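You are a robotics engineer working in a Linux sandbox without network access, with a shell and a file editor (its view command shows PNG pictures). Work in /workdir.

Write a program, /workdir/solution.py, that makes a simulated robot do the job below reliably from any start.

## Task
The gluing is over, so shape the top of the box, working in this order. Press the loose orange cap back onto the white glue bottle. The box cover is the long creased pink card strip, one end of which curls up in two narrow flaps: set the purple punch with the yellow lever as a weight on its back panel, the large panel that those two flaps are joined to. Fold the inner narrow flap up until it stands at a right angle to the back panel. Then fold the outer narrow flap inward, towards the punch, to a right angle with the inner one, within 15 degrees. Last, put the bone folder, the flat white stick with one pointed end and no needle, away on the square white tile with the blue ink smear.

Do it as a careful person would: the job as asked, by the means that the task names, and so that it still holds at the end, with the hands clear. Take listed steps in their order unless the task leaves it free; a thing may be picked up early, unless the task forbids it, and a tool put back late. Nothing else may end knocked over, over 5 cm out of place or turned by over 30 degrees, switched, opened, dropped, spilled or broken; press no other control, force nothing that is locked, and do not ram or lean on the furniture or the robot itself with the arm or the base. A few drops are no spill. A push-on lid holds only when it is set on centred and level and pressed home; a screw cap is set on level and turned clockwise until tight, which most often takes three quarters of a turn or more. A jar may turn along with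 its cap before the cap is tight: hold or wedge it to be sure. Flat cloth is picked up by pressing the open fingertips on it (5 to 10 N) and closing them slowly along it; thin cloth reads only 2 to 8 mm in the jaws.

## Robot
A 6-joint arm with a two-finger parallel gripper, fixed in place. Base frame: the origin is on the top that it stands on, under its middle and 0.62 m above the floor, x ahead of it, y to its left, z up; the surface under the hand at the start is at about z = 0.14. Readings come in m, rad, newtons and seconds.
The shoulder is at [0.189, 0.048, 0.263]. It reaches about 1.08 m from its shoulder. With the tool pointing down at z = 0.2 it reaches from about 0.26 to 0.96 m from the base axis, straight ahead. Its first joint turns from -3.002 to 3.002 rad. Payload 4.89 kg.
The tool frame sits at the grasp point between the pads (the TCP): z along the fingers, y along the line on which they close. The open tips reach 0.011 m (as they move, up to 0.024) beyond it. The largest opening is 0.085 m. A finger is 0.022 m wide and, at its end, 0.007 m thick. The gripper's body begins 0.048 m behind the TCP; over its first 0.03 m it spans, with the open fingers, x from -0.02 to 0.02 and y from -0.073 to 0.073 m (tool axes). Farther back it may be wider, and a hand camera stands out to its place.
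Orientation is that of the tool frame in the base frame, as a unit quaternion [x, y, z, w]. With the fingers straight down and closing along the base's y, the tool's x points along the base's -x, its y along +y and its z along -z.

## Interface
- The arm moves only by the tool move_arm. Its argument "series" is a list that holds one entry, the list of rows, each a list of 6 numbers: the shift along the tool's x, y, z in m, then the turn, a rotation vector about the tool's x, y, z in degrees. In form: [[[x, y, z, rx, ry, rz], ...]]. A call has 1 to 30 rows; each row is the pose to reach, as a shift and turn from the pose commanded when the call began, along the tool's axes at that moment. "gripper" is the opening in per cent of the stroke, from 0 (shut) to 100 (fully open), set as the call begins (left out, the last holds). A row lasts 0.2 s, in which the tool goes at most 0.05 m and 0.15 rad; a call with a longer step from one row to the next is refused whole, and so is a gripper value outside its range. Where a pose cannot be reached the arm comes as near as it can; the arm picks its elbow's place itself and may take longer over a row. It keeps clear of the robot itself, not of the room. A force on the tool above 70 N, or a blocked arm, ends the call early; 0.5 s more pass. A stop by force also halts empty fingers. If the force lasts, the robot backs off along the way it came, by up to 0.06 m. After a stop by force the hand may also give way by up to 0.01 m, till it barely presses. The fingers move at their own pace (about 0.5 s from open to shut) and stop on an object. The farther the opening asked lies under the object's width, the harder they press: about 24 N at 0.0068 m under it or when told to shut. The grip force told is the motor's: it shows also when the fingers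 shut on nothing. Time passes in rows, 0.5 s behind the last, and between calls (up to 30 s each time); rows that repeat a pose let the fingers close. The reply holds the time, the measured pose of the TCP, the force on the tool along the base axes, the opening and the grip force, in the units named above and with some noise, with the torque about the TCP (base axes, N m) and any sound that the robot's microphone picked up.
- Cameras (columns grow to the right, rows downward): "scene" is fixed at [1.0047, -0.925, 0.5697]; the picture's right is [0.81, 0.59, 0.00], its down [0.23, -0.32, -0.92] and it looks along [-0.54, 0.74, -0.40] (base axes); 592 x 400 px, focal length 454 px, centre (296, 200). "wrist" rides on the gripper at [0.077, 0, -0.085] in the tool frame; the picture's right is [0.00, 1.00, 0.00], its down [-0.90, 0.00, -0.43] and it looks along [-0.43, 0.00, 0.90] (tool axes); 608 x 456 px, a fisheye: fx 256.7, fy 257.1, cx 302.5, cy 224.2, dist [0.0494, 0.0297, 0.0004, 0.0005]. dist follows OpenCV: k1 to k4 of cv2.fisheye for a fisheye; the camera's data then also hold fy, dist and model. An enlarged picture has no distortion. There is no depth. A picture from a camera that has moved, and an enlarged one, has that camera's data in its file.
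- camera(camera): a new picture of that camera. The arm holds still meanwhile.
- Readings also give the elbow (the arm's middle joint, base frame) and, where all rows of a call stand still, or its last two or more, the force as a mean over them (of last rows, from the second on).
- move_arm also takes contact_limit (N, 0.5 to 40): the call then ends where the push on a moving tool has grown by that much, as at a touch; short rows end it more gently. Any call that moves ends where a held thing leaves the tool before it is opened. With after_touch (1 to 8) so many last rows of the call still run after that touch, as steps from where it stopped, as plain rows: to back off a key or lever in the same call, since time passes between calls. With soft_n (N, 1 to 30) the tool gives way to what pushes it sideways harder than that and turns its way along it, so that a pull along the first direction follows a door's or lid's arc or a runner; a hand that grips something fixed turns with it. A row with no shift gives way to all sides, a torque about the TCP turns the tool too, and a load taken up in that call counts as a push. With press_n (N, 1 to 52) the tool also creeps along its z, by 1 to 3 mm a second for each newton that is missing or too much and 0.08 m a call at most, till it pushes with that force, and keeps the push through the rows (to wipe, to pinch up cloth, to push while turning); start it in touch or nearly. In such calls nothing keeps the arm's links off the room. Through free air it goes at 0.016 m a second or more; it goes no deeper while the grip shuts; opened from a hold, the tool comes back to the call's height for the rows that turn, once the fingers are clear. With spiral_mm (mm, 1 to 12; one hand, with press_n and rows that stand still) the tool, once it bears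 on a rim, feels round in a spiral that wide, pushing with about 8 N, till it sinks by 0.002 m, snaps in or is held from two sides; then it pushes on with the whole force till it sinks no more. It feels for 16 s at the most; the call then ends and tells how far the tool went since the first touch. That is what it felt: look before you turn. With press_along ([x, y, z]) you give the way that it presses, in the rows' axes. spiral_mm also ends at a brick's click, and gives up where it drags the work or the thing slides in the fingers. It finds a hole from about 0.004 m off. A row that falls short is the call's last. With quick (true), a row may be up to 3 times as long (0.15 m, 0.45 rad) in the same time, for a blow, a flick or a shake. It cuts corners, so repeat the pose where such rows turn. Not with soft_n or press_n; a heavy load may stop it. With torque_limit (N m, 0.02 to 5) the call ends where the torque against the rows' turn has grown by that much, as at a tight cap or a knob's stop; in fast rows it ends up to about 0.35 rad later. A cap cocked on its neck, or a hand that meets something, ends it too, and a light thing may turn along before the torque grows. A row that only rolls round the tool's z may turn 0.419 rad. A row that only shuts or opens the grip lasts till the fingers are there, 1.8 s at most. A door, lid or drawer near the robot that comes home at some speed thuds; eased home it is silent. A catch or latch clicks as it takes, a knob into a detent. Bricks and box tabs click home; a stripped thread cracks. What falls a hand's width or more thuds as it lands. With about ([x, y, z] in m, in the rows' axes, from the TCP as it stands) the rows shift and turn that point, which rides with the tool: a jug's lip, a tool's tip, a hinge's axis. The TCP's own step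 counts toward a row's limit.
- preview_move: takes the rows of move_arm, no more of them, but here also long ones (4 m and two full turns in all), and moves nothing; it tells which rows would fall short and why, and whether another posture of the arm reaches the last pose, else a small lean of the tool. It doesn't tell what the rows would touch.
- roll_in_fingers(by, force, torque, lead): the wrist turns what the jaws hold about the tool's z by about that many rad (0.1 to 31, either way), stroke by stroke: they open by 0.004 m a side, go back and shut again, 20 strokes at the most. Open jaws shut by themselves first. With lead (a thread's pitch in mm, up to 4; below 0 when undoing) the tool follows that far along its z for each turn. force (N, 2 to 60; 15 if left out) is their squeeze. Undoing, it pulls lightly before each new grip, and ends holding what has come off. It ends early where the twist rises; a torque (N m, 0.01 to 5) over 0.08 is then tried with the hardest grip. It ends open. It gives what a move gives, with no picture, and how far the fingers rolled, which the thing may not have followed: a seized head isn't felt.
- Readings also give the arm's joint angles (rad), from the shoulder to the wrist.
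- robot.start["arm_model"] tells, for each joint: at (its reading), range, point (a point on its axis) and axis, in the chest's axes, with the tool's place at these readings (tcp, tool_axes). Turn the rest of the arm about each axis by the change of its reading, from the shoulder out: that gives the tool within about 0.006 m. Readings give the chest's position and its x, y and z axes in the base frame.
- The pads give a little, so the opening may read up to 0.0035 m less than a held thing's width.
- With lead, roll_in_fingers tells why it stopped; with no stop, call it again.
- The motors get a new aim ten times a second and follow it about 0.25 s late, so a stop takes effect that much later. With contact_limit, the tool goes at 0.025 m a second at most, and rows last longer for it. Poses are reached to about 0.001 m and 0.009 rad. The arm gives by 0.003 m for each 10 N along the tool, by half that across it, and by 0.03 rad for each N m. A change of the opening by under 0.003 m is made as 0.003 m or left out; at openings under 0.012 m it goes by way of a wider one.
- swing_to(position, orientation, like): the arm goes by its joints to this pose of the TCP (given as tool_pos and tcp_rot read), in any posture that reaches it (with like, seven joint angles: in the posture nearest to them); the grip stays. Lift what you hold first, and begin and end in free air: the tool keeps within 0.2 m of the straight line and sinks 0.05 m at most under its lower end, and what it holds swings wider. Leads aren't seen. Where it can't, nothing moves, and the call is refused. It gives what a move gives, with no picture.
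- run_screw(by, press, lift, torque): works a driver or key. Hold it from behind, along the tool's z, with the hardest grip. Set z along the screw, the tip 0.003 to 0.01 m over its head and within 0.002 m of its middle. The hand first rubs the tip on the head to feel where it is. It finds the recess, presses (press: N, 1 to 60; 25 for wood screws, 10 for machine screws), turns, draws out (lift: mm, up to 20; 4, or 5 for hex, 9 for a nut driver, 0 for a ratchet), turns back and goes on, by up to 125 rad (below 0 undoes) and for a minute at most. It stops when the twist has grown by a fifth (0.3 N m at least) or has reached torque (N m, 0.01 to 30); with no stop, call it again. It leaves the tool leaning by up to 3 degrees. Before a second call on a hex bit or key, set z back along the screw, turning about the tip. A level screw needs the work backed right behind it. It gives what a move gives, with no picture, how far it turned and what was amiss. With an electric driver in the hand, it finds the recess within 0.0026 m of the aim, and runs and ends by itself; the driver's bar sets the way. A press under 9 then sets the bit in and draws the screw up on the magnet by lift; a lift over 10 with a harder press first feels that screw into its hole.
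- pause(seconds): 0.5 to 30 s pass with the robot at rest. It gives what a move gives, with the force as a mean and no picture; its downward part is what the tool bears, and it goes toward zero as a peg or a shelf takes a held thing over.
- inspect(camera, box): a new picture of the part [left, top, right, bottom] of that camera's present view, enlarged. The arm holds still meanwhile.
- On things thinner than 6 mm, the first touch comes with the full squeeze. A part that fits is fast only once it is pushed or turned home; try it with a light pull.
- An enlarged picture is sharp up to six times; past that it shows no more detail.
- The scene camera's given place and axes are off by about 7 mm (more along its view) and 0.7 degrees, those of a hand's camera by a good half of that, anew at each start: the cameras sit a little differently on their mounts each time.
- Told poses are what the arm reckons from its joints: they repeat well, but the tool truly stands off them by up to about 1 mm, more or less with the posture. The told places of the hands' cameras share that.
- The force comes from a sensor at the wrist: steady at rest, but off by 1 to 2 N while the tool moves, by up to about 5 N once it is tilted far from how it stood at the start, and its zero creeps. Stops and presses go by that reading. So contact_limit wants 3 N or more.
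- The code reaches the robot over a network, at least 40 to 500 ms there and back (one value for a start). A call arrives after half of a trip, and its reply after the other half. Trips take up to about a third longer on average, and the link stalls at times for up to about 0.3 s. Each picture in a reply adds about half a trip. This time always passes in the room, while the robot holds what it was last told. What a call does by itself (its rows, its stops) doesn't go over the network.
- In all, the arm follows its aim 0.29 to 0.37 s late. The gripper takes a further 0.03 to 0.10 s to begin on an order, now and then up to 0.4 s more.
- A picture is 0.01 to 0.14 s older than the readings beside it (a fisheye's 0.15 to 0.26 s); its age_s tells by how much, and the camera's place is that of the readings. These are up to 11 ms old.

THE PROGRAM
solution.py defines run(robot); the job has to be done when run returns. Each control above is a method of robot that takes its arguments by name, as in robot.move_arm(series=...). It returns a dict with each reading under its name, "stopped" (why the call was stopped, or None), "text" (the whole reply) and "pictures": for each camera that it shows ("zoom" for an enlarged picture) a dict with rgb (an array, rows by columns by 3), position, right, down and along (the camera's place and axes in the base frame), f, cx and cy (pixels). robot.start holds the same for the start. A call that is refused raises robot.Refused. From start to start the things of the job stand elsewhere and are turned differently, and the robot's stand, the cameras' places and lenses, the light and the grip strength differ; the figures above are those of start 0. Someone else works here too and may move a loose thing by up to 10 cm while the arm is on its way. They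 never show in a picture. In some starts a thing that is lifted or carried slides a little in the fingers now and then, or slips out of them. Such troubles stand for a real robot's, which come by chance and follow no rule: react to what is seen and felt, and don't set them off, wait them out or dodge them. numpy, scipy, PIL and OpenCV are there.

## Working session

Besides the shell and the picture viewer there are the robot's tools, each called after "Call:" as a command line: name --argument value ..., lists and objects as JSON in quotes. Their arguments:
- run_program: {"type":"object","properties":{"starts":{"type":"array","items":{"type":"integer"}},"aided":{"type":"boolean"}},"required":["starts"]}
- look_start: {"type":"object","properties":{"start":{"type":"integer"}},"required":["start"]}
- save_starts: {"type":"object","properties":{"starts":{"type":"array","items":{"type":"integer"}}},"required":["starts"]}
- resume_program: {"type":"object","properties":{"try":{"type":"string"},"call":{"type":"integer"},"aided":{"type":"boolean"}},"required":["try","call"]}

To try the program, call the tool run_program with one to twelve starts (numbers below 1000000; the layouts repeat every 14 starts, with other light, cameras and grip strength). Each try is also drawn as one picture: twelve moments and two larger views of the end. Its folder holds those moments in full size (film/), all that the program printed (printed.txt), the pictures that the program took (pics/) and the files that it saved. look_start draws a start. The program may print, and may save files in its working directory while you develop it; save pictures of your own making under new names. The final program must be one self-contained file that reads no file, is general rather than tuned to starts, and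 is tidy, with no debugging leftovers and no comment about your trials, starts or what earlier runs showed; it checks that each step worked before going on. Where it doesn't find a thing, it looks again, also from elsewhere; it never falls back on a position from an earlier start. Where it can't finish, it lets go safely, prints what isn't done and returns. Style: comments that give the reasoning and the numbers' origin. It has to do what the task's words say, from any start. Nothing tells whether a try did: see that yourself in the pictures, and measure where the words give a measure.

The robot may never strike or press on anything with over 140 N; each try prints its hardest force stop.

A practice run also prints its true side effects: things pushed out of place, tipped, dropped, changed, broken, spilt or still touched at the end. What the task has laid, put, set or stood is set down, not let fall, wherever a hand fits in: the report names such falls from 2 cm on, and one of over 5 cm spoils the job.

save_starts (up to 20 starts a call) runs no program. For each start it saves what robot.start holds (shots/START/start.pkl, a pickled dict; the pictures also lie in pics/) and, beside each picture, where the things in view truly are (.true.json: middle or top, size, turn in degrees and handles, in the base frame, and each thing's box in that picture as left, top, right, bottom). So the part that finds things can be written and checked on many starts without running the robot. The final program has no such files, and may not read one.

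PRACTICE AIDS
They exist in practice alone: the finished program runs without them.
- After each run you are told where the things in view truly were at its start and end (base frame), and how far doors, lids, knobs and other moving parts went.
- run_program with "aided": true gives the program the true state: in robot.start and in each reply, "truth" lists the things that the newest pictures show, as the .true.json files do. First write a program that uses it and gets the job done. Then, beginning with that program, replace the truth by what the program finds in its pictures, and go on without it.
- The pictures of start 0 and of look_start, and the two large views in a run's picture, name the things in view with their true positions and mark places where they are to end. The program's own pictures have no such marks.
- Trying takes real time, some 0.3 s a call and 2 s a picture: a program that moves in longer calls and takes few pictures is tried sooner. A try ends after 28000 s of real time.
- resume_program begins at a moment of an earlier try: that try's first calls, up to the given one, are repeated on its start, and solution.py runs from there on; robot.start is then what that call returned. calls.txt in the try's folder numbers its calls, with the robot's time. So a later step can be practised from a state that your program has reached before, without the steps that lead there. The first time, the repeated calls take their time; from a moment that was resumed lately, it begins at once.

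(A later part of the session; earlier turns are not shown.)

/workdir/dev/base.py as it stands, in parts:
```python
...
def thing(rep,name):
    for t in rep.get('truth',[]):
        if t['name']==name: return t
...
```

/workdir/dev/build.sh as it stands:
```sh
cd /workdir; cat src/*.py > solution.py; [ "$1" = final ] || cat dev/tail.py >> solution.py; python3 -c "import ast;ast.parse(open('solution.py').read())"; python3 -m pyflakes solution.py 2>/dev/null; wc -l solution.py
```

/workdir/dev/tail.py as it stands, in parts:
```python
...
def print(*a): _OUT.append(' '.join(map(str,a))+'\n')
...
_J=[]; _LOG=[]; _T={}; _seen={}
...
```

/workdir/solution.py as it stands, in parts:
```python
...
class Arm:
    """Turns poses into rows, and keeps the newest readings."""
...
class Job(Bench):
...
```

Call:
run_program --starts '[41,42,43,44,45,46,47,48,49,50,51,52]'

```text
start 41: the program ran to its end; ended at 254 s after 109 calls; force stops 0; side effects: none; picture: runs/023_start41/film.png
truly, at the start (base frame, m): glue bottle middle [0.7, -0.371, 0.206], turned -41.0 degrees; corner punch middle [0.607, -0.313, 0.155], turned -142.0 degrees; box cover back panel top [0.65, -0.47, 0.141], turned 90.0 degrees; box top flap middle [0.588, -0.47, 0.148], turned to 22.0 degrees (shut 90.0, open 0.0); flowered closing flap middle [0.57, -0.47, 0.167], turned to 57.0 degrees (shut 90.0, open 0.0); bone folder middle [0.529, -0.559, 0.143], turned -139.0 degrees; ink mixing tile middle [0.572, -0.091, 0.144], turned 156.0 degrees; gift card blank middle [0.343, -0.2, 0.14], turned 2.0 degrees; gift card blank middle [0.411, -0.196, 0.14], turned -3.0 degrees; cork piercing mat middle [0.41, -0.335, 0.143], turned 2.0 degrees; gift card blank middle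 [0.479, -0.2, 0.14], turned 1.0 degrees; greeting card front middle [0.369, -0.065, 0.161], turned to 32.0 degrees (shut 0.0, open 180.0); folded greeting card middle [0.375, -0.065, 0.14], turned 3.0 degrees; gift card blank middle [0.547, -0.196, 0.14], turned 4.0 degrees; corner punch lever middle [0.624, -0.334, 0.174], turned to -0.0 degrees (shut 0.0, open 30.0); rubber stamp middle [0.345, 0.055, 0.167], turned 4.0 degrees
truly, at the end (base frame, m): glue bottle middle [0.701, -0.371, 0.206], turned -41.0 degrees; corner punch middle [0.655, -0.471, 0.156], turned -90.0 degrees; box cover back panel top [0.65, -0.47, 0.141], turned 90.0 degrees; box top flap middle [0.605, -0.47, 0.158], turned to 90.9 degrees (shut 90.0, open 0.0); flowered closing flap middle [0.617, -0.47, 0.175], turned to 91.7 degrees (shut 90.0, open 0.0); bone folder middle [0.571, -0.091, 0.15], turned -144.0 degrees; ink mixing tile middle [0.572, -0.091, 0.144], turned 156.0 degrees; glue bottle cap middle [0.701, -0.371, 0.262], turned -10.0 degrees; corner punch lever middle [0.682, -0.471, 0.175], turned to -0.0 degrees (shut 0.0, open 30.0); box cover middle [0.65, -0.47, 0.14], turned 90.0 degrees; box bottom flap middle [0.714, -0.47, 0.142], turned to 5.2 degrees (shut 90.0, open 0.0); box front flap middle [0.775, -0.47, 0.157], turned to 11.9 degrees (shut 90.0, open 0.0); cork piercing mat middle [0.41, -0.335, 0.143], turned 2.0 degrees; gift card blank middle [0.547, -0.196, 0.14], turned 4.0 degrees; gift card blank middle [0.479, -0.2, 0.14], turned 1.0 degrees; gift card blank middle [0.411, -0.196, 0.14], turned -3.0 degrees
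truly, parts that move: box top flap turns from 90 (shut) to 0 (open) degrees: 22 at the start, 22 to 90.9 on the way, 90.9 at the end; flowered closing flap turns from 90 (shut) to 0 (open) degrees: 57 at the start, 57 to 91.7 on the way, 91.7 at the end; greeting card front turns from 0 (shut) to 180 (open) degrees: 32 at the start, 32 to 32 on the way, 32 at the end; corner punch lever turns from 0 (shut) to 30 (open) degrees: -0 at the start, -0 to -0 on the way, -0 at the end; spray button slides from 0 (shut) to 6 (open) mm: -0 at the start, -0 to -0 on the way, -0 at the end; box front flap turns from 90 (shut) to 0 (open) degrees: 12 at the start, 11.9 to 12 on the way, 11.9 at the end; box bottom flap turns from 90 (shut) to 0 (open) degrees: 5.8 at the start, 5.2 to 5.8 on the way, 5.2 at the end
All steps are done.

start 42: the program ran to its end; ended at 440 s after 169 calls; force stops 0; side effects: none; picture: runs/023_start42/film.png
truly, at the start (base frame, m): glue bottle middle [0.727, -0.264, 0.206], turned 100.0 degrees; corner punch middle [0.685, -0.376, 0.155], turned -34.0 degrees; box cover back panel top [0.65, -0.47, 0.141], turned 90.0 degrees; box top flap middle [0.588, -0.47, 0.147], turned to 21.9 degrees (shut 90.0, open 0.0); flowered closing flap middle [0.569, -0.47, 0.166], turned to 57.0 degrees (shut 90.0, open 0.0); bone folder middle [0.707, -0.532, 0.143], turned -177.0 degrees; ink mixing tile middle [0.547, -0.067, 0.144], turned -98.0 degrees; cork piercing mat middle [0.41, -0.335, 0.143], turned 2.0 degrees; gift card blank middle [0.343, -0.2, 0.14], turned 2.0 degrees
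truly, at the end (base frame, m): glue bottle middle [0.727, -0.264, 0.206], turned 100.0 degrees; corner punch middle [0.657, -0.469, 0.156], turned -180.0 degrees; box cover back panel top [0.651, -0.47, 0.141], turned 90.0 degrees; box top flap middle [0.605, -0.47, 0.158], turned to 91.5 degrees (shut 90.0, open 0.0); flowered closing flap middle [0.618, -0.47, 0.176], turned to 86.7 degrees (shut 90.0, open 0.0); bone folder middle [0.547, -0.067, 0.15], turned -143.0 degrees; ink mixing tile middle [0.547, -0.067, 0.144], turned -98.0 degrees; corner punch lever middle [0.657, -0.496, 0.175], turned to -0.0 degrees (shut 0.0, open 30.0); box cover middle [0.651, -0.47, 0.14], turned 90.0 degrees; box bottom flap middle [0.714, -0.47, 0.142], turned to 5.0 degrees (shut 90.0, open 0.0); glue bottle cap middle [0.727, -0.264, 0.262], turned 3.0 degrees; box front flap middle [0.776, -0.47, 0.157], turned to 11.9 degrees (shut 90.0, open 0.0); cork piercing mat middle [0.41, -0.335, 0.143], turned 2.0 degrees; gift card blank middle [0.547, -0.196, 0.14], turned 4.0 degrees; gift card blank middle [0.479, -0.2, 0.14], turned 1.0 degrees; gift card blank middle [0.411, -0.196, 0.14], turned -3.0 degrees
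truly, parts that move: box top flap turns from 90 (shut) to 0 (open) degrees: 21.9 at the start, 21.9 to 91.5 on the way, 91.5 at the end; flowered closing flap turns from 90 (shut) to 0 (open) degrees: 57 at the start, 57 to 86.7 on the way, 86.7 at the end; spray button slides from 0 (shut) to 6 (open) mm: -0 at the start, -0 to -0 on the way, -0 at the end; corner punch lever turns from 0 (shut) to 30 (open) degrees: -0 at the start, -0 to -0 on the way, -0 at the end; box front flap turns from 90 (shut) to 0 (open) degrees: 12 at the start, 11.9 to 12 on the way, 11.9 at the end; box bottom flap turns from 90 (shut) to 0 (open) degrees: 5.4 at the start, 5 to 5.4 on the way, 5 at the end; greeting card front turns from 0 (shut) to 180 (open) degrees: 32 at the start, 32 to 32 on the way, 32 at the end
set the cap on the glue bottle: the cap did not go over the nozzle
put the bone folder on the tile: planning anew, as the folder moved
put the bone folder on the tile: planning anew, as the folder moved
All steps are done.

start 43: the program ran to its end; ended at 263 s after 110 calls; force stops 0; side effects: none; picture: runs/023_start43/film.png
truly, at the start (base frame, m): glue bottle middle [0.83, -0.22, 0.206], turned -159.0 degrees; corner punch middle [0.68, -0.315, 0.155], turned -28.0 degrees; box cover back panel top [0.7, -0.47, 0.141], turned 90.0 degrees; box top flap middle [0.638, -0.47, 0.147], turned to 21.9 degrees (shut 90.0, open 0.0); flowered closing flap middle [0.619, -0.47, 0.166], turned to 57.0 degrees (shut 90.0, open 0.0); bone folder middle [0.894, -0.586, 0.143], turned 148.0 degrees; ink mixing tile middle [0.599, -0.051, 0.144], turned -86.0 degrees; cork piercing mat middle [0.46, -0.335, 0.143], turned 2.0 degrees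; corner punch lever middle [0.693, -0.291, 0.174], turned to -0.0 degrees (shut 0.0, open 30.0); gift card blank middle [0.529, -0.2, 0.14], turned 1.0 degrees; gift card blank middle [0.597, -0.196, 0.14], turned 4.0 degrees; gift card blank middle [0.461, -0.196, 0.14], turned -3.0 degrees; gift card blank middle [0.393, -0.2, 0.14], turned 2.0 degrees; box cover middle [0.7, -0.47, 0.14], turned 90.0 degrees; greeting card front middle [0.419, -0.065, 0.161], turned to 32.0 degrees (shut 0.0, open 180.0); box bottom flap middle [0.763, -0.47, 0.142], turned to 5.4 degrees (shut 90.0, open 0.0)
truly, at the end (base frame, m): glue bottle middle [0.83, -0.22, 0.206], turned -159.0 degrees; corner punch middle [0.706, -0.47, 0.156], turned -90.0 degrees; box cover back panel top [0.702, -0.47, 0.141], turned 90.0 degrees; box top flap middle [0.656, -0.469, 0.158], turned to 89.5 degrees (shut 90.0, open 0.0); flowered closing flap middle [0.668, -0.47, 0.176], turned to 88.7 degrees (shut 90.0, open 0.0); bone folder middle [0.599, -0.051, 0.15], turned 34.0 degrees; ink mixing tile middle [0.599, -0.051, 0.144], turned -86.0 degrees; corner punch lever middle [0.733, -0.471, 0.175], turned to -0.0 degrees (shut 0.0, open 30.0); box cover middle [0.702, -0.47, 0.14], turned 90.0 degrees; box bottom flap middle [0.765, -0.47, 0.142], turned to 5.2 degrees (shut 90.0, open 0.0); box front flap middle [0.827, -0.471, 0.157], turned to 11.9 degrees (shut 90.0, open 0.0); cork piercing mat middle [0.46, -0.335, 0.143], turned 2.0 degrees; glue bottle cap middle [0.83, -0.22, 0.262], turned 0.0 degrees; gift card blank middle [0.597, -0.196, 0.14], turned 4.0 degrees; gift card blank middle [0.529, -0.2, 0.14], turned 1.0 degrees; gift card blank middle [0.461, -0.196, 0.14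], turned -3.0 degrees
truly, parts that move: box top flap turns from 90 (shut) to 0 (open) degrees: 21.9 at the start, 21.9 to 89.5 on the way, 89.5 at the end; flowered closing flap turns from 90 (shut) to 0 (open) degrees: 57 at the start, 57 to 88.7 on the way, 88.7 at the end; corner punch lever turns from 0 (shut) to 30 (open) degrees: -0 at the start, -0 to -0 on the way, -0 at the end; greeting card front turns from 0 (shut) to 180 (open) degrees: 32 at the start, 32 to 32 on the way, 32 at the end; box bottom flap turns from 90 (shut) to 0 (open) degrees: 5.4 at the start, 5.2 to 5.4 on the way, 5.2 at the end; spray button slides from 0 (shut) to 6 (open) mm: -0 at the start, -0 to -0 on the way, -0 at the end; box front flap turns from 90 (shut) to 0 (open) degrees: 12 at the start, 11.9 to 12 on the way, 11.9 at the end
All steps are done.

start 44: the program ran to its end; ended at 289 s after 109 calls; force stops 0; side effects: none; picture: runs/023_start44/film.png
truly, at the start (base frame, m): glue bottle middle [0.738, -0.22, 0.206], turned -10.0 degrees; corner punch middle [0.631, -0.233, 0.155], turned -153.0 degrees; box cover back panel top [0.65, -0.47, 0.141], turned 90.0 degrees; box top flap middle [0.588, -0.47, 0.147], turned to 21.9 degrees (shut 90.0, open 0.0); flowered closing flap middle [0.569, -0.47, 0.166], turned to 57.0 degrees (shut 90.0, open 0.0); bone folder middle [0.553, -0.523, 0.143], turned 88.0 degrees; ink mixing tile middle [0.484, -0.094, 0.144], turned -13.0 degrees; gift card blank middle [0.411, -0.196, 0.14], turned -3.0 degrees; gift card blank middle [0.479, -0.2, 0.14], turned 1.0 degrees; gift card blank middle [0.343, -0.2, 0.14], turned 2.0 degrees; cork piercing mat middle [0.41, -0.335, 0.143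], turned 2.0 degrees; greeting card front middle [0.369, -0.065, 0.161], turned to 32.0 degrees (shut 0.0, open 180.0); gift card blank middle [0.547, -0.196, 0.14], turned 4.0 degrees; folded greeting card middle [0.375, -0.065, 0.14], turned 3.0 degrees; corner punch lever middle [0.643, -0.257, 0.174], turned to -0.0 degrees (shut 0.0, open 30.0); rubber stamp middle [0.415, 0.055, 0.167], turned -6.0 degrees
truly, at the end (base frame, m): glue bottle middle [0.739, -0.219, 0.206], turned -11.0 degrees; corner punch middle [0.656, -0.471, 0.156], turned -89.0 degrees; box cover back panel top [0.651, -0.47, 0.141], turned 90.0 degrees; box top flap middle [0.605, -0.47, 0.158], turned to 91.2 degrees (shut 90.0, open 0.0); flowered closing flap middle [0.618, -0.47, 0.176], turned to 86.6 degrees (shut 90.0, open 0.0); bone folder middle [0.483, -0.093, 0.151], turned -147.0 degrees; ink mixing tile middle [0.484, -0.094, 0.144], turned -13.0 degrees; corner punch lever middle [0.683, -0.47, 0.175], turned to -0.0 degrees (shut 0.0, open 30.0); box cover middle [0.651, -0.47, 0.14], turned 90.0 degrees; box bottom flap middle [0.714, -0.47, 0.142], turned to 5.1 degrees (shut 90.0, open 0.0); box front flap middle [0.775, -0.47, 0.157], turned to 11.8 degrees (shut 90.0, open 0.0); glue bottle cap middle [0.739, -0.219, 0.262], turned 0.0 degrees; cork piercing mat middle [0.41, -0.335, 0.143], turned 2.0 degrees; gift card blank middle [0.547, -0.196, 0.14], turned 4.0 degrees; gift card blank middle [0.479, -0.2, 0.14], turned 1.0 degrees; gift card blank middle [0.411, -0.196, 0.14], turned -3.0 degrees
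truly, parts that move: box top flap turns from 90 (shut) to 0 (open) degrees: 21.9 at the start, 21.9 to 91.2 on the way, 91.2 at the end; flowered closing flap turns from 90 (shut) to 0 (open) degrees: 57 at the start, 57 to 86.6 on the way, 86.6 at the end; greeting card front turns from 0 (shut) to 180 (open) degrees: 32 at the start, 32 to 32 on the way, 32 at the end; corner punch lever turns from 0 (shut) to 30 (open) degrees: -0 at the start, -0 to -0 on the way, -0 at the end; spray button slides from 0 (shut) to 6 (open) mm: -0 at the start, -0 to -0 on the way, -0 at the end; box front flap turns from 90 (shut) to 0 (open) degrees: 12 at the start, 11.8 to 12 on the way, 11.8 at the end; box bottom flap turns from 90 (shut) to 0 (open) degrees: 5.4 at the start, 5.1 to 5.4 on the way, 5.1 at the end
All steps are done.

start 45: the program ran to its end; ended at 351 s after 141 calls; force stops 0; side effects: none; picture: runs/023_start45/film.png
truly, at the start (base frame, m): glue bottle middle [0.726, -0.328, 0.206], turned -48.0 degrees; corner punch middle [0.676, -0.228, 0.155], turned 45.0 degrees; box cover back panel top [0.65, -0.47, 0.141], turned 90.0 degrees; box top flap middle [0.588, -0.47, 0.147], turned to 21.9 degrees (shut 90.0, open 0.0); flowered closing flap middle [0.569, -0.47, 0.166], turned to 57.0 degrees (shut 90.0, open 0.0); bone folder middle [0.784, -0.608, 0.143], turned -60.0 degrees; ink mixing tile middle [0.534, -0.083, 0.144], turned 12.0 degrees; cork piercing mat middle [0.41, -0.335, 0.143], turned 2.0 degrees; gift card blank middle [0.343, -0.2, 0.14], turned 2.0 degrees; gift card blank middle [0.411, -0.196, 0.14], turned -3.0 degrees
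truly, at the end (base frame, m): glue bottle middle [0.726, -0.328, 0.206], turned -48.0 degrees; corner punch middle [0.656, -0.476, 0.156], turned -90.0 degrees; box cover back panel top [0.651, -0.47, 0.141], turned 90.0 degrees; box top flap middle [0.605, -0.47, 0.158], turned to 90.3 degrees (shut 90.0, open 0.0); flowered closing flap middle [0.618, -0.47, 0.176], turned to 88.5 degrees (shut 90.0, open 0.0); bone folder middle [0.533, -0.083, 0.15], turned -137.0 degrees; ink mixing tile middle [0.534, -0.083, 0.144], turned 12.0 degrees; corner punch lever middle [0.683, -0.475, 0.175], turned to -0.0 degrees (shut 0.0, open 30.0); glue bottle cap middle [0.726, -0.328, 0.262], turned -1.0 degrees; box cover middle [0.651, -0.47, 0.14], turned 90.0 degrees; box bottom flap middle [0.715, -0.47, 0.142], turned to 5.1 degrees (shut 90.0, open 0.0); box front flap middle [0.776, -0.47, 0.157], turned to 11.8 degrees (shut 90.0, open 0.0); cork piercing mat middle [0.41, -0.335, 0.143], turned 2.0 degrees; gift card blank middle [0.547, -0.196, 0.14], turned 4.0 degrees; gift card blank middle [0.479, -0.2, 0.14], turned 1.0 degrees; gift card blank middle [0.411, -0.196, 0.14], turned -3.0 degrees
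truly, parts that move: box top flap turns from 90 (shut) to 0 (open) degrees: 21.9 at the start, 21.9 to 90.3 on the way, 90.3 at the end; flowered closing flap turns from 90 (shut) to 0 (open) degrees: 57 at the start, 57 to 88.5 on the way, 88.5 at the end; corner punch lever turns from 0 (shut) to 30 (open) degrees: -0 at the start, -0 to -0 on the way, -0 at the end; spray button slides from 0 (shut) to 6 (open) mm: -0 at the start, -0 to -0 on the way, -0 at the end; box front flap turns from 90 (shut) to 0 (open) degrees: 12 at the start, 11.8 to 12 on the way, 11.8 at the end; box bottom flap turns from 90 (shut) to 0 (open) degrees: 5.4 at the start, 5.1 to 5.4 on the way, 5.1 at the end; greeting card front turns from 0 (shut) to 180 (open) degrees: 32 at the start, 32 to 32 on the way, 32 at the end
put the bone folder on the tile: planning anew, as the folder moved
put the bone folder on the tile: planning anew, as the folder moved
All steps are done.

start 46: the program ran to its end; ended at 331 s after 138 calls; force stops 0; side effects: none; picture: runs/023_start46/film.png
truly, at the start (base frame, m): glue bottle middle [0.685, -0.231, 0.206], turned -59.0 degrees; corner punch middle [0.679, -0.332, 0.155], turned 127.0 degrees; box cover back panel top [0.65, -0.47, 0.141], turned 90.0 degrees; box top flap middle [0.588, -0.47, 0.147], turned to 21.9 degrees (shut 90.0, open 0.0); flowered closing flap middle [0.569, -0.47, 0.166], turned to 57.0 degrees (shut 90.0, open 0.0); bone folder middle [0.549, -0.467, 0.143], turned -120.0 degrees; ink mixing tile middle [0.562, -0.1, 0.144], turned 76.0 degrees; cork piercing mat middle [0.41, -0.335, 0.143], turned 2.0 degrees
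truly, at the end (base frame, m): glue bottle middle [0.686, -0.233, 0.206], turned -60.0 degrees; corner punch middle [0.655, -0.471, 0.156], turned -89.0 degrees; box cover back panel top [0.65, -0.47, 0.141], turned 90.0 degrees; box top flap middle [0.605, -0.47, 0.158], turned to 92.2 degrees (shut 90.0, open 0.0); flowered closing flap middle [0.618, -0.47, 0.174], turned to 92.8 degrees (shut 90.0, open 0.0); bone folder middle [0.56, -0.103, 0.151], turned 32.0 degrees; ink mixing tile middle [0.562, -0.1, 0.144], turned 76.0 degrees; corner punch lever middle [0.682, -0.471, 0.175], turned to -0.0 degrees (shut 0.0, open 30.0); box cover middle [0.65, -0.47, 0.14], turned 90.0 degrees; box bottom flap middle [0.714, -0.47, 0.142], turned to 5.2 degrees (shut 90.0, open 0.0); box front flap middle [0.775, -0.47, 0.157], turned to 11.9 degrees (shut 90.0, open 0.0); cork piercing mat middle [0.41, -0.335, 0.143], turned 2.0 degrees; gift card blank middle [0.547, -0.196, 0.14], turned 4.0 degrees; gift card blank middle [0.479, -0.2, 0.14], turned 1.0 degrees; gift card blank middle [0.411, -0.196, 0.14], turned -3.0 degrees; gift card blank middle [0.343, -0.2, 0.14], turned 2.0 degrees
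truly, parts that move: box top flap turns from 90 (shut) to 0 (open) degrees: 21.9 at the start, 21.9 to 92.2 on the way, 92.2 at the end; flowered closing flap turns from 90 (shut) to 0 (open) degrees: 57 at the start, 57 to 92.8 on the way, 92.8 at the end; corner punch lever turns from 0 (shut) to 30 (open) degrees: -0 at the start, -0 to -0 on the way, -0 at the end; spray button slides from 0 (shut) to 6 (open) mm: -0 at the start, -0 to -0 on the way, -0 at the end; box front flap turns from 90 (shut) to 0 (open) degrees: 12 at the start, 11.9 to 12 on the way, 11.9 at the end; box bottom flap turns from 90 (shut) to 0 (open) degrees: 5.4 at the start, 5.2 to 5.4 on the way, 5.2 at the end
set the punch on the back panel: the arm did not get where it should (stopped in row 11: the held thing left the tool; the commanded pose is now the measured one)
All steps are done.

start 47: the program ran to its end; ended at 252 s after 109 calls; force stops 0; side effects: none; picture: runs/023_start47/film.png
truly, at the start (base frame, m): glue bottle middle [0.67, -0.235, 0.206], turned -136.0 degrees; corner punch middle [0.648, -0.37, 0.155], turned -154.0 degrees; box cover back panel top [0.65, -0.47, 0.141], turned 90.0 degrees; box top flap middle [0.588, -0.47, 0.147], turned to 21.9 degrees (shut 90.0, open 0.0); flowered closing flap middle [0.569, -0.47, 0.166], turned to 57.0 degrees (shut 90.0, open 0.0); bone folder middle [0.678, -0.607, 0.143], turned -39.0 degrees; ink mixing tile middle [0.547, -0.083, 0.144], turned -22.0 degrees; gift card blank middle [0.547, -0.196, 0.14], turned 4.0 degrees; gift card blank middle [0.479, -0.2, 0.14], turned 1.0 degrees; gift card blank middle [0.411, -0.196, 0.14], turned -3.0 degrees; spray bottle cap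 middle [0.822, -0.094, 0.246], turned 150.0 degrees; spray button middle [0.822, -0.094, 0.248], slid to -0.0 (shut 0.0, open 0.006); greeting card front middle [0.369, -0.065, 0.161], turned to 32.0 degrees (shut 0.0, open 180.0); ink blending tool middle [0.49, 0.055, 0.172], turned 0.0 degrees; wet wipe pack middle [0.722, -0.102, 0.15]; folded greeting card middle [0.375, -0.065, 0.14], turned 3.0 degrees
truly, at the end (base frame, m): glue bottle middle [0.669, -0.235, 0.206], turned -136.0 degrees; corner punch middle [0.657, -0.47, 0.156], turned -90.0 degrees; box cover back panel top [0.652, -0.47, 0.141], turned 90.0 degrees; box top flap middle [0.607, -0.47, 0.158], turned to 91.5 degrees (shut 90.0, open 0.0); flowered closing flap middle [0.62, -0.47, 0.175], turned to 88.7 degrees (shut 90.0, open 0.0); bone folder middle [0.548, -0.083, 0.15], turned -52.0 degrees; ink mixing tile middle [0.547, -0.083, 0.144], turned -22.0 degrees; corner punch lever middle [0.684, -0.471, 0.175], turned to -0.0 degrees (shut 0.0, open 30.0); box cover middle [0.652, -0.47, 0.14], turned 90.0 degrees; box bottom flap middle [0.716, -0.47, 0.142], turned to 5.2 degrees (shut 90.0, open 0.0); glue bottle cap middle [0.669, -0.235, 0.262], turned 0.0 degrees; box front flap middle [0.777, -0.47, 0.157], turned to 11.9 degrees (shut 90.0, open 0.0); cork piercing mat middle [0.41, -0.335, 0.143], turned 2.0 degrees; gift card blank middle [0.547, -0.196, 0.14], turned 4.0 degrees; gift card blank middle [0.479, -0.2, 0.14], turned 1.0 degrees; gift card blank middle [0.411, -0.196, 0.14], turned -3.0 degrees
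truly, parts that move: box top flap turns from 90 (shut) to 0 (open) degrees: 21.9 at the start, 21.9 to 91.5 on the way, 91.5 at the end; flowered closing flap turns from 90 (shut) to 0 (open) degrees: 57 at the start, 57 to 88.7 on the way, 88.7 at the end; spray button slides from 0 (shut) to 6 (open) mm: -0 at the start, -0 to -0 on the way, -0 at the end; greeting card front turns from 0 (shut) to 180 (open) degrees: 32 at the start, 32 to 32 on the way, 32 at the end; corner punch lever turns from 0 (shut) to 30 (open) degrees: -0 at the start, -0 to -0 on the way, -0 at the end; box front flap turns from 90 (shut) to 0 (open) degrees: 12 at the start, 11.9 to 12 on the way, 11.9 at the end; box bottom flap turns from 90 (shut) to 0 (open) degrees: 5.4 at the start, 5.2 to 5.4 on the way, 5.2 at the end
All steps are done.

start 48: the program ran to its end; ended at 266 s after 107 calls; force stops 0; side effects: none; picture: runs/023_start48/film.png
truly, at the start (base frame, m): glue bottle middle [0.714, -0.268, 0.206], turned -151.0 degrees; corner punch middle [0.632, -0.273, 0.155], turned -152.0 degrees; box cover back panel top [0.65, -0.47, 0.141], turned 90.0 degrees; box top flap middle [0.588, -0.47, 0.147], turned to 21.9 degrees (shut 90.0, open 0.0); flowered closing flap middle [0.569, -0.47, 0.166], turned to 57.0 degrees (shut 90.0, open 0.0); bone folder middle [0.591, -0.546, 0.143], turned 2.0 degrees; ink mixing tile middle [0.564, -0.095, 0.144], turned -37.0 degrees; cork piercing mat middle [0.41, -0.335, 0.143], turned 2.0 degrees
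truly, at the end (base frame, m): glue bottle middle [0.714, -0.267, 0.206], turned -150.0 degrees; corner punch middle [0.656, -0.469, 0.156], turned -120.0 degrees; box cover back panel top [0.652, -0.47, 0.141], turned 90.0 degrees; box top flap middle [0.607, -0.47, 0.158], turned to 92.0 degrees (shut 90.0, open 0.0); flowered closing flap middle [0.62, -0.47, 0.175], turned to 88.0 degrees (shut 90.0, open 0.0); bone folder middle [0.565, -0.096, 0.151], turned -52.0 degrees; ink mixing tile middle [0.564, -0.095, 0.144], turned -37.0 degrees; corner punch lever middle [0.68, -0.483, 0.175], turned to -0.0 degrees (shut 0.0, open 30.0); box cover middle [0.652, -0.47, 0.14], turned 90.0 degrees; box bottom flap middle [0.715, -0.47, 0.142], turned to 5.2 degrees (shut 90.0, open 0.0); glue bottle cap middle [0.714, -0.267, 0.262], turned 0.0 degrees; box front flap middle [0.777, -0.471, 0.157], turned to 11.9 degrees (shut 90.0, open 0.0); cork piercing mat middle [0.41, -0.335, 0.143], turned 2.0 degrees; gift card blank middle [0.547, -0.196, 0.14], turned 4.0 degrees; gift card blank middle [0.479, -0.2, 0.14], turned 1.0 degrees; gift card blank middle [0.411, -0.196, 0.14], turned -3.0 degrees
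truly, parts that move: box top flap turns from 90 (shut) to 0 (open) degrees: 21.9 at the start, 21.9 to 92 on the way, 92 at the end; flowered closing flap turns from 90 (shut) to 0 (open) degrees: 57 at the start, 57 to 88 on the way, 88 at the end; corner punch lever turns from 0 (shut) to 30 (open) degrees: -0 at the start, -0 to -0 on the way, -0 at the end; spray button slides from 0 (shut) to 6 (open) mm: -0 at the start, -0 to -0 on the way, -0 at the end; box front flap turns from 90 (shut) to 0 (open) degrees: 12 at the start, 11.9 to 12 on the way, 11.9 at the end; box bottom flap turns from 90 (shut) to 0 (open) degrees: 5.4 at the start, 5.2 to 5.4 on the way, 5.2 at the end; greeting card front turns from 0 (shut) to 180 (open) degrees: 32 at the start, 32 to 32 on the way, 32 at the end
All steps are done.

start 49: the program ran to its end; ended at 277 s after 119 calls; force stops 0; side effects: none; picture: runs/023_start49/film.png
truly, at the start (base frame, m): glue bottle middle [0.806, -0.222, 0.206], turned -41.0 degrees; corner punch middle [0.668, -0.351, 0.155], turned 87.0 degrees; box cover back panel top [0.65, -0.47, 0.141], turned 90.0 degrees; box top flap middle [0.588, -0.47, 0.147], turned to 21.9 degrees (shut 90.0, open 0.0); flowered closing flap middle [0.569, -0.47, 0.166], turned to 57.0 degrees (shut 90.0, open 0.0); bone folder middle [0.656, -0.56, 0.143], turned -154.0 degrees; ink mixing tile middle [0.456, -0.088, 0.144], turned -9.0 degrees; cork piercing mat middle [0.41, -0.335, 0.143], turned 2.0 degrees; gift card blank middle [0.343, -0.2, 0.14], turned 2.0 degrees
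truly, at the end (base frame, m): glue bottle middle [0.806, -0.22, 0.206], turned -42.0 degrees; corner punch middle [0.66, -0.471, 0.156], turned -90.0 degrees; box cover back panel top [0.652, -0.47, 0.141], turned 90.0 degrees; box top flap middle [0.605, -0.47, 0.158], turned to 89.2 degrees (shut 90.0, open 0.0); flowered closing flap middle [0.618, -0.47, 0.176], turned to 88.5 degrees (shut 90.0, open 0.0); bone folder middle [0.456, -0.088, 0.151], turned -128.0 degrees; ink mixing tile middle [0.456, -0.088, 0.144], turned -8.0 degrees; corner punch lever middle [0.687, -0.471, 0.175], turned to -0.0 degrees (shut 0.0, open 30.0); box cover middle [0.652, -0.47, 0.14], turned 90.0 degrees; box bottom flap middle [0.715, -0.47, 0.142], turned to 5.1 degrees (shut 90.0, open 0.0); box front flap middle [0.777, -0.471, 0.157], turned to 11.9 degrees (shut 90.0, open 0.0); cork piercing mat middle [0.41, -0.335, 0.143], turned 2.0 degrees; glue bottle cap middle [0.806, -0.22, 0.262], turned 0.0 degrees; gift card blank middle [0.547, -0.196, 0.14], turned 4.0 degrees; gift card blank middle [0.479, -0.2, 0.14], turned 1.0 degrees; gift card blank middle [0.411, -0.196, 0.14], turned -3.0 degrees
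truly, parts that move: box top flap turns from 90 (shut) to 0 (open) degrees: 21.9 at the start, 21.9 to 89.2 on the way, 89.2 at the end; flowered closing flap turns from 90 (shut) to 0 (open) degrees: 57 at the start, 57 to 88.5 on the way, 88.5 at the end; corner punch lever turns from 0 (shut) to 30 (open) degrees: -0 at the start, -0 to -0 on the way, -0 at the end; spray button slides from 0 (shut) to 6 (open) mm: -0 at the start, -0 to -0 on the way, -0 at the end; box front flap turns from 90 (shut) to 0 (open) degrees: 12 at the start, 11.9 to 12 on the way, 11.9 at the end; box bottom flap turns from 90 (shut) to 0 (open) degrees: 5.4 at the start, 5.1 to 5.4 on the way, 5.1 at the end; greeting card front turns from 0 (shut) to 180 (open) degrees: 32 at the start, 32 to 32 on the way, 32 at the end
All steps are done.

start 50: the program ran to its end; ended at 271 s after 112 calls; force stops 0; side effects: none; picture: runs/023_start50/film.png
truly, at the start (base frame, m): glue bottle middle [0.731, -0.398, 0.206], turned -23.0 degrees; corner punch middle [0.701, -0.218, 0.155], turned 100.0 degrees; box cover back panel top [0.7, -0.47, 0.141], turned 90.0 degrees; box top flap middle [0.638, -0.47, 0.147], turned to 21.9 degrees (shut 90.0, open 0.0); flowered closing flap middle [0.619, -0.47, 0.166], turned to 57.0 degrees (shut 90.0, open 0.0); bone folder middle [0.771, -0.611, 0.143], turned 20.0 degrees; ink mixing tile middle [0.598, -0.069, 0.144], turned -35.0 degrees; ink blending tool middle [0.54, 0.055, 0.172], turned 0.0 degrees; rubber stamp middle [0.465, 0.055, 0.167], turned -6.0 degrees; plywood coaster blank middle [0.615, 0.055, 0.142], turned -4.0 degrees; ink pad middle [0.56, 0.145, 0.146], turned 0.0 degrees; rubber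 stamp middle [0.395, 0.055, 0.167], turned 4.0 degrees; ink pad middle [0.425, 0.145, 0.146], turned 0.0 degrees; red ink pad lid middle [0.56, 0.217, 0.142], turned to 180.0 degrees (shut 0.0, open 180.0); greeting card front middle [0.419, -0.065, 0.161], turned to 32.0 degrees (shut 0.0, open 180.0); folded greeting card middle [0.425, -0.065, 0.14], turned 3.0 degrees
truly, at the end (base frame, m): glue bottle middle [0.731, -0.397, 0.206], turned -23.0 degrees; corner punch middle [0.709, -0.468, 0.156], turned -59.0 degrees; box cover back panel top [0.702, -0.47, 0.141], turned 90.0 degrees; box top flap middle [0.656, -0.47, 0.158], turned to 89.8 degrees (shut 90.0, open 0.0); flowered closing flap middle [0.668, -0.47, 0.176], turned to 86.9 degrees (shut 90.0, open 0.0); bone folder middle [0.598, -0.067, 0.15], turned -170.0 degrees; ink mixing tile middle [0.598, -0.069, 0.144], turned -35.0 degrees; glue bottle cap middle [0.731, -0.397, 0.262], turned 0.0 degrees; corner punch lever middle [0.732, -0.455, 0.175], turned to -0.0 degrees (shut 0.0, open 30.0); box cover middle [0.702, -0.47, 0.14], turned 90.0 degrees; box bottom flap middle [0.766, -0.47, 0.142], turned to 5.1 degrees (shut 90.0, open 0.0); box front flap middle [0.827, -0.47, 0.157], turned to 11.8 degrees (shut 90.0, open 0.0); cork piercing mat middle [0.46, -0.335, 0.143], turned 2.0 degrees; gift card blank middle [0.597, -0.196, 0.14], turned 4.0 degrees; gift card blank middle [0.529, -0.2, 0.14], turned 1.0 degrees; gift card blank middle [0.461, -0.196, 0.14], turned -3.0 degrees
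truly, parts that move: box top flap turns from 90 (shut) to 0 (open) degrees: 21.9 at the start, 21.9 to 89.8 on the way, 89.8 at the end; flowered closing flap turns from 90 (shut) to 0 (open) degrees: 57 at the start, 57 to 86.9 on the way, 86.9 at the end; red ink pad lid turns from 0 (shut) to 180 (open) degrees: 180 at the start, 180 to 180 on the way, 180 at the end; greeting card front turns from 0 (shut) to 180 (open) degrees: 32 at the start, 32 to 32 on the way, 32 at the end; corner punch lever turns from 0 (shut) to 30 (open) degrees: -0 at the start, -0 to -0 on the way, -0 at the end; spray button slides from 0 (shut) to 6 (open) mm: -0 at the start, -0 to -0 on the way, -0 at the end; box bottom flap turns from 90 (shut) to 0 (open) degrees: 5.4 at the start, 5.1 to 5.4 on the way, 5.1 at the end; box front flap turns from 90 (shut) to 0 (open) degrees: 12 at the start, 11.8 to 12 on the way, 11.8 at the end
All steps are done.

start 51: the program ran to its end; ended at 267 s after 109 calls; force stops 0; side effects: none; picture: runs/023_start51/film.png
truly, at the start (base frame, m): glue bottle middle [0.661, -0.379, 0.206], turned 134.0 degrees; corner punch middle [0.693, -0.302, 0.155], turned -99.0 degrees; box cover back panel top [0.7, -0.47, 0.141], turned 90.0 degrees; box top flap middle [0.638, -0.47, 0.147], turned to 21.9 degrees (shut 90.0, open 0.0); flowered closing flap middle [0.619, -0.47, 0.166], turned to 57.0 degrees (shut 90.0, open 0.0); bone folder middle [0.646, -0.607, 0.143], turned -38.0 degrees; ink mixing tile middle [0.537, -0.054, 0.144], turned -86.0 degrees; ink blending tool middle [0.54, 0.055, 0.172], turned 0.0 degrees; greeting card front middle [0.419, -0.065, 0.161], turned to 32.0 degrees (shut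 0.0, open 180.0); rubber stamp middle [0.465, 0.055, 0.167], turned -6.0 degrees; folded greeting card middle [0.425, -0.065, 0.14], turned 3.0 degrees; plywood coaster blank middle [0.615, 0.055, 0.142], turned -4.0 degrees; rubber stamp middle [0.395, 0.055, 0.167], turned 4.0 degrees; gift card blank middle [0.529, -0.2, 0.14], turned 1.0 degrees; gift card blank middle [0.597, -0.196, 0.14], turned 4.0 degrees; ink pad middle [0.56, 0.145, 0.146], turned 0.0 degrees
truly, at the end (base frame, m): glue bottle middle [0.662, -0.38, 0.206], turned 134.0 degrees; corner punch middle [0.708, -0.467, 0.156], turned -179.0 degrees; box cover back panel top [0.701, -0.47, 0.141], turned 90.0 degrees; box top flap middle [0.655, -0.47, 0.158], turned to 89.2 degrees (shut 90.0, open 0.0); flowered closing flap middle [0.667, -0.47, 0.176], turned to 88.6 degrees (shut 90.0, open 0.0); bone folder middle [0.536, -0.053, 0.15], turned -56.0 degrees; ink mixing tile middle [0.537, -0.054, 0.144], turned -86.0 degrees; glue bottle cap middle [0.662, -0.38, 0.262], turned 0.0 degrees; corner punch lever middle [0.708, -0.494, 0.175], turned to -0.0 degrees (shut 0.0, open 30.0); box cover middle [0.701, -0.47, 0.14], turned 90.0 degrees; box bottom flap middle [0.765, -0.47, 0.142], turned to 5.0 degrees (shut 90.0, open 0.0); box front flap middle [0.826, -0.47, 0.157], turned to 11.9 degrees (shut 90.0, open 0.0); cork piercing mat middle [0.46, -0.335, 0.143], turned 2.0 degrees; gift card blank middle [0.597, -0.196, 0.14], turned 4.0 degrees; gift card blank middle [0.529, -0.2, 0.14], turned 1.0 degrees; gift card blank middle [0.461, -0.196, 0.14], turned -3.0 degrees
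truly, parts that move: box top flap turns from 90 (shut) to 0 (open) degrees: 21.9 at the start, 21.9 to 89.2 on the way, 89.2 at the end; flowered closing flap turns from 90 (shut) to 0 (open) degrees: 57 at the start, 57 to 88.6 on the way, 88.6 at the end; greeting card front turns from 0 (shut) to 180 (open) degrees: 32 at the start, 32 to 32 on the way, 32 at the end; corner punch lever turns from 0 (shut) to 30 (open) degrees: -0 at the start, -0 to -0 on the way, -0 at the end; spray button slides from 0 (shut) to 6 (open) mm: -0 at the start, -0 to -0 on the way, -0 at the end; box bottom flap turns from 90 (shut) to 0 (open) degrees: 5.4 at the start, 5 to 5.4 on the way, 5 at the end; box front flap turns from 90 (shut) to 0 (open) degrees: 12 at the start, 11.9 to 12 on the way, 11.9 at the end
All steps are done.

start 52: the program ran to its end; ended at 314 s after 132 calls; force stops 0; side effects: none; picture: runs/023_start52/film.png
truly, at the start (base frame, m): glue bottle middle [0.765, -0.254, 0.206], turned -4.0 degrees; corner punch middle [0.663, -0.249, 0.155], turned 180.0 degrees; box cover back panel top [0.65, -0.47, 0.141], turned 90.0 degrees; box top flap middle [0.588, -0.47, 0.147], turned to 21.9 degrees (shut 90.0, open 0.0); flowered closing flap middle [0.569, -0.47, 0.166], turned to 57.0 degrees (shut 90.0, open 0.0); bone folder middle [0.842, -0.576, 0.143], turned 53.0 degrees; ink mixing tile middle [0.482, -0.094, 0.144], turned -179.0 degrees; gift card blank middle [0.411, -0.196, 0.14], turned -3.0 degrees; greeting card front middle [0.369, -0.065, 0.161], turned to 32.0 degrees (shut 0.0, open 180.0); gift card blank middle [0.479, -0.2, 0.14], turned 1.0 degrees; gift card blank middle [0.343, -0.2,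 0.14], turned 2.0 degrees; folded greeting card middle [0.375, -0.065, 0.14], turned 3.0 degrees; gift card blank middle [0.547, -0.196, 0.14], turned 4.0 degrees; cork piercing mat middle [0.41, -0.335, 0.143], turned 2.0 degrees; ink blending tool middle [0.49, 0.055, 0.172], turned 0.0 degrees; rubber stamp middle [0.415, 0.055, 0.167], turned -6.0 degrees
truly, at the end (base frame, m): glue bottle middle [0.767, -0.254, 0.206], turned -3.0 degrees; corner punch middle [0.658, -0.471, 0.156], turned -90.0 degrees; box cover back panel top [0.652, -0.47, 0.141], turned 90.0 degrees; box top flap middle [0.606, -0.47, 0.158], turned to 88.7 degrees (shut 90.0, open 0.0); flowered closing flap middle [0.618, -0.47, 0.176], turned to 86.9 degrees (shut 90.0, open 0.0); bone folder middle [0.481, -0.095, 0.15], turned -135.0 degrees; ink mixing tile middle [0.482, -0.094, 0.144], turned -179.0 degrees; corner punch lever middle [0.685, -0.471, 0.175], turned to -0.0 degrees (shut 0.0, open 30.0); box cover middle [0.652, -0.47, 0.14], turned 90.0 degrees; box bottom flap middle [0.715, -0.47, 0.142], turned to 5.2 degrees (shut 90.0, open 0.0); box front flap middle [0.777, -0.47, 0.157], turned to 11.9 degrees (shut 90.0, open 0.0); glue bottle cap middle [0.767, -0.254, 0.262], turned 0.0 degrees; cork piercing mat middle [0.41, -0.335, 0.143], turned 2.0 degrees; gift card blank middle [0.547, -0.196, 0.14], turned 4.0 degrees; gift card blank middle [0.479, -0.2, 0.14], turned 1.0 degrees; gift card blank middle [0.411, -0.196, 0.14], turned -3.0 degrees
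truly, parts that move: box top flap turns from 90 (shut) to 0 (open) degrees: 21.9 at the start, 21.9 to 88.7 on the way, 88.7 at the end; flowered closing flap turns from 90 (shut) to 0 (open) degrees: 57 at the start, 57 to 86.9 on the way, 86.9 at the end; greeting card front turns from 0 (shut) to 180 (open) degrees: 32 at the start, 32 to 32 on the way, 32 at the end; corner punch lever turns from 0 (shut) to 30 (open) degrees: -0 at the start, -0 to -0 on the way, -0 at the end; spray button slides from 0 (shut) to 6 (open) mm: -0 at the start, -0 to -0 on the way, -0 at the end; box front flap turns from 90 (shut) to 0 (open) degrees: 12 at the start, 11.9 to 12 on the way, 11.9 at the end; box bottom flap turns from 90 (shut) to 0 (open) degrees: 5.4 at the start, 5.2 to 5.4 on the way, 5.2 at the end
All steps are done.
```

View /workdir/runs/023_start46/film.png

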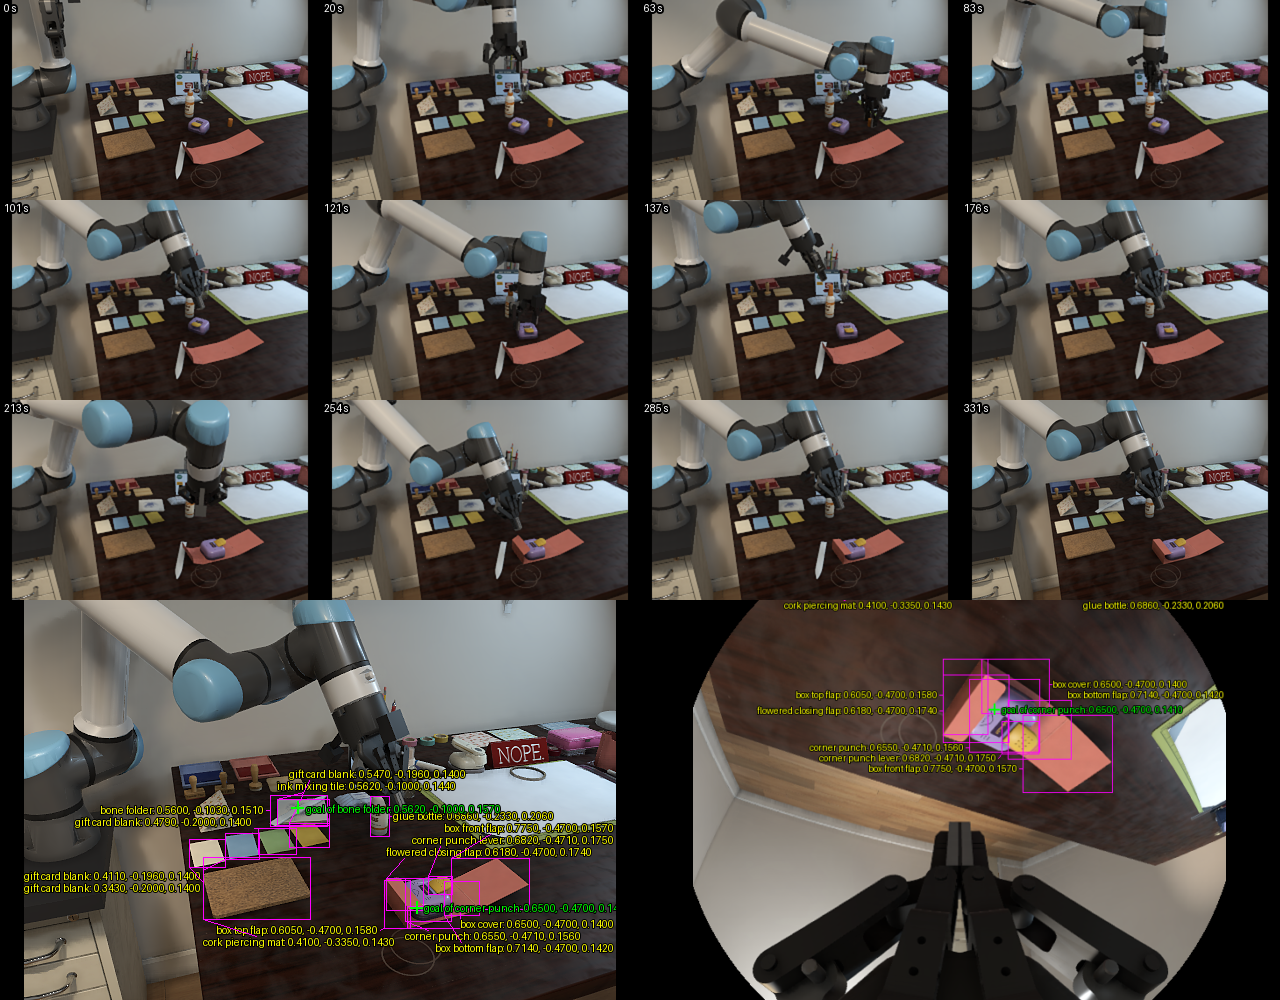

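```bash
cd /workdir; cmp solution.py runs/023_start46/solution.py && echo same; ls runs/023_start46/film runs/023_start46/pics | tr '\n' ' '; echo; sed -n 12,62p runs/023_start42/calls.txt | tr '\n' ';'; ls runs/023_start42/pics | grep png | tr '\n' ' '
```

```text
same
runs/023_start46/film: 00_0s.png 01_20s.png 02_63s.png 03_83s.png 04_101s.png 05_121s.png 06_137s.png 07_176s.png 08_213s.png 09_254s.png 10_285s.png 11_331s.png  runs/023_start46/pics: 000_scene.json 000_scene.png 000_wrist.json 000_wrist.png 004_wrist.json 004_wrist.png 006_wrist.json 006_wrist.png 009_wrist.json 009_wrist.png 011_wrist.json 011_wrist.png 014_wrist.json 014_wrist.png 016_wrist.json 016_wrist.png 019_wrist.json 019_wrist.png 021_wrist.json 021_wrist.png 029_wrist.json 029_wrist.png 041_wrist.json 041_wrist.png 043_wrist.json 043_wrist.png 047_wrist.json 047_wrist.png 051_wrist.json 051_wrist.png 054_wrist.json 054_wrist.png 065_wrist.json 065_wrist.png 068_wrist.json 068_wrist.png 070_wrist.json 070_wrist.png 073_wrist.json 073_wrist.png 075_wrist.json 075_wrist.png 078_wrist.json 078_wrist.png 082_wrist.json 082_wrist.png 085_wrist.json 085_wrist.png 089_wrist.json 089_wrist.png 091_wrist.json 091_wrist.png 098_wrist.json 098_wrist.png 104_wrist.json 104_wrist.png 106_wrist.json 106_wrist.png 110_wrist.json 110_wrist.png 113_wrist.json 113_wrist.png 123_wrist.json 123_wrist.png 127_wrist.json 127_wrist.png 130_wrist.json 130_wrist.png 138_wrist.json 138_wrist.png 141_wrist.json 141_wrist.png 145_wrist.json 145_wrist.png 147_wrist.json 147_wrist.png 155_wrist.json 155_wrist.png 161_wrist.json 161_wrist.png 163_wrist.json 163_wrist.png 166_wrist.json 166_wrist.png 
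12 26.7 s move_arm;13 26.9 s camera;14 62.1 s move_arm;15 62.4 s camera;16 65.0 s move_arm;17 65.3 s camera;18 67.7 s move_arm;19 70.6 s move_arm;20 72.3 s move_arm;21 74.5 s move_arm;22 78.2 s move_arm;23 78.5 s camera;24 80.7 s move_arm;25 85.3 s move_arm;26 86.6 s move_arm;27 91.0 s move_arm;28 95.5 s move_arm;29 97.2 s move_arm;30 98.9 s move_arm;31 101.0 s move_arm;32 103.7 s move_arm;33 104.0 s camera;34 106.9 s move_arm;35 107.2 s camera;36 111.5 s move_arm;37 111.9 s camera;38 116.0 s move_arm;39 116.3 s camera;40 120.6 s move_arm;41 120.9 s camera;42 124.8 s move_arm;43 125.1 s camera;44 144.4 s move_arm;45 144.7 s camera;46 147.2 s move_arm;47 147.5 s camera;48 149.7 s move_arm;49 152.6 s move_arm;50 154.3 s move_arm;51 156.4 s move_arm;52 160.4 s move_arm;53 160.7 s camera;54 163.1 s move_arm;55 166.7 s move_arm;56 169.4 s move_arm;57 172.7 s move_arm;58 174.0 s move_arm;59 175.7 s move_arm;60 177.4 s move_arm;61 178.7 s move_arm;62 179.0 s camera;000_scene.png 000_wrist.png 004_wrist.png 006_wrist.png 009_wrist.png 011_wrist.png 014_wrist.png 016_wrist.png 019_wrist.png 021_wrist.png 029_wrist.png 043_wrist.png 046_wrist.png 048_wrist.png 051_wrist.png 053_wrist.png 056_wrist.png 059_wrist.png 061_wrist.png 068_wrist.png 080_wrist.png 082_wrist.png 084_wrist.png 093_wrist.png 095_wrist.png 099_wrist.png 102_wrist.png 104_wrist.png 112_wrist.png 117_wrist.png 120_wrist.png 123_wrist.png 126_wrist.png 136_wrist.png 139_wrist.png 143_wrist.png 151_wrist.png 154_wrist.png 157_wrist.png 159_wrist.png 163_wrist.png 166_wrist.png 170_wrist.png 172_wrist.png 175_wrist.png 178_wrist.png 181_wrist.png 190_wrist.png 195_wrist.png 197_wrist.png 201_wrist.png 
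```

```bash
cd /workdir && python3 - <<'EOF'
from PIL import Image
ims=[Image.open(f'runs/023_start46/pics/{n}_wrist.png') for n in ('155','161')]+[Image.open('runs/023_start46/film/06_137s.png').resize((608,411)),Image.open('runs/023_start42/pics/043_wrist.png')]
W=Image.new('RGB',(1216,912))
for i,m in enumerate(ims): W.paste(m,(608*(i%2),456*(i//2)))
W.save('dev/a.png')
EOF
cp solution.py dev/final_v1.py; sh dev/build.sh; cat >> solution.py <<'EOF'

def _stop(self):
    open('out.txt','w').write(''.join(_OUT)); pickle.dump(_LOG,open('log.pkl','wb')); _print(''.join(_OUT)); raise SystemExit
Job.punch_is_on=_stop
_f=Arm.feel
def _feel(self,near,far,force):
    r=_f(self,near,far,force); q=self.readings
    print('   feel',np.round(near.place,4),np.round(far.place,4),q['tool_pos'],q['ft_force'],q['stopped'],[(t['name'],t['centre'],t.get('tilt')) for t in q.get('truth',[]) if 'glue' in t['name']], _J[0].held and np.round(_J[0].held.thing.place,4)); return r
Arm.feel=_feel
EOF
```

```text
1625 solution.py
```

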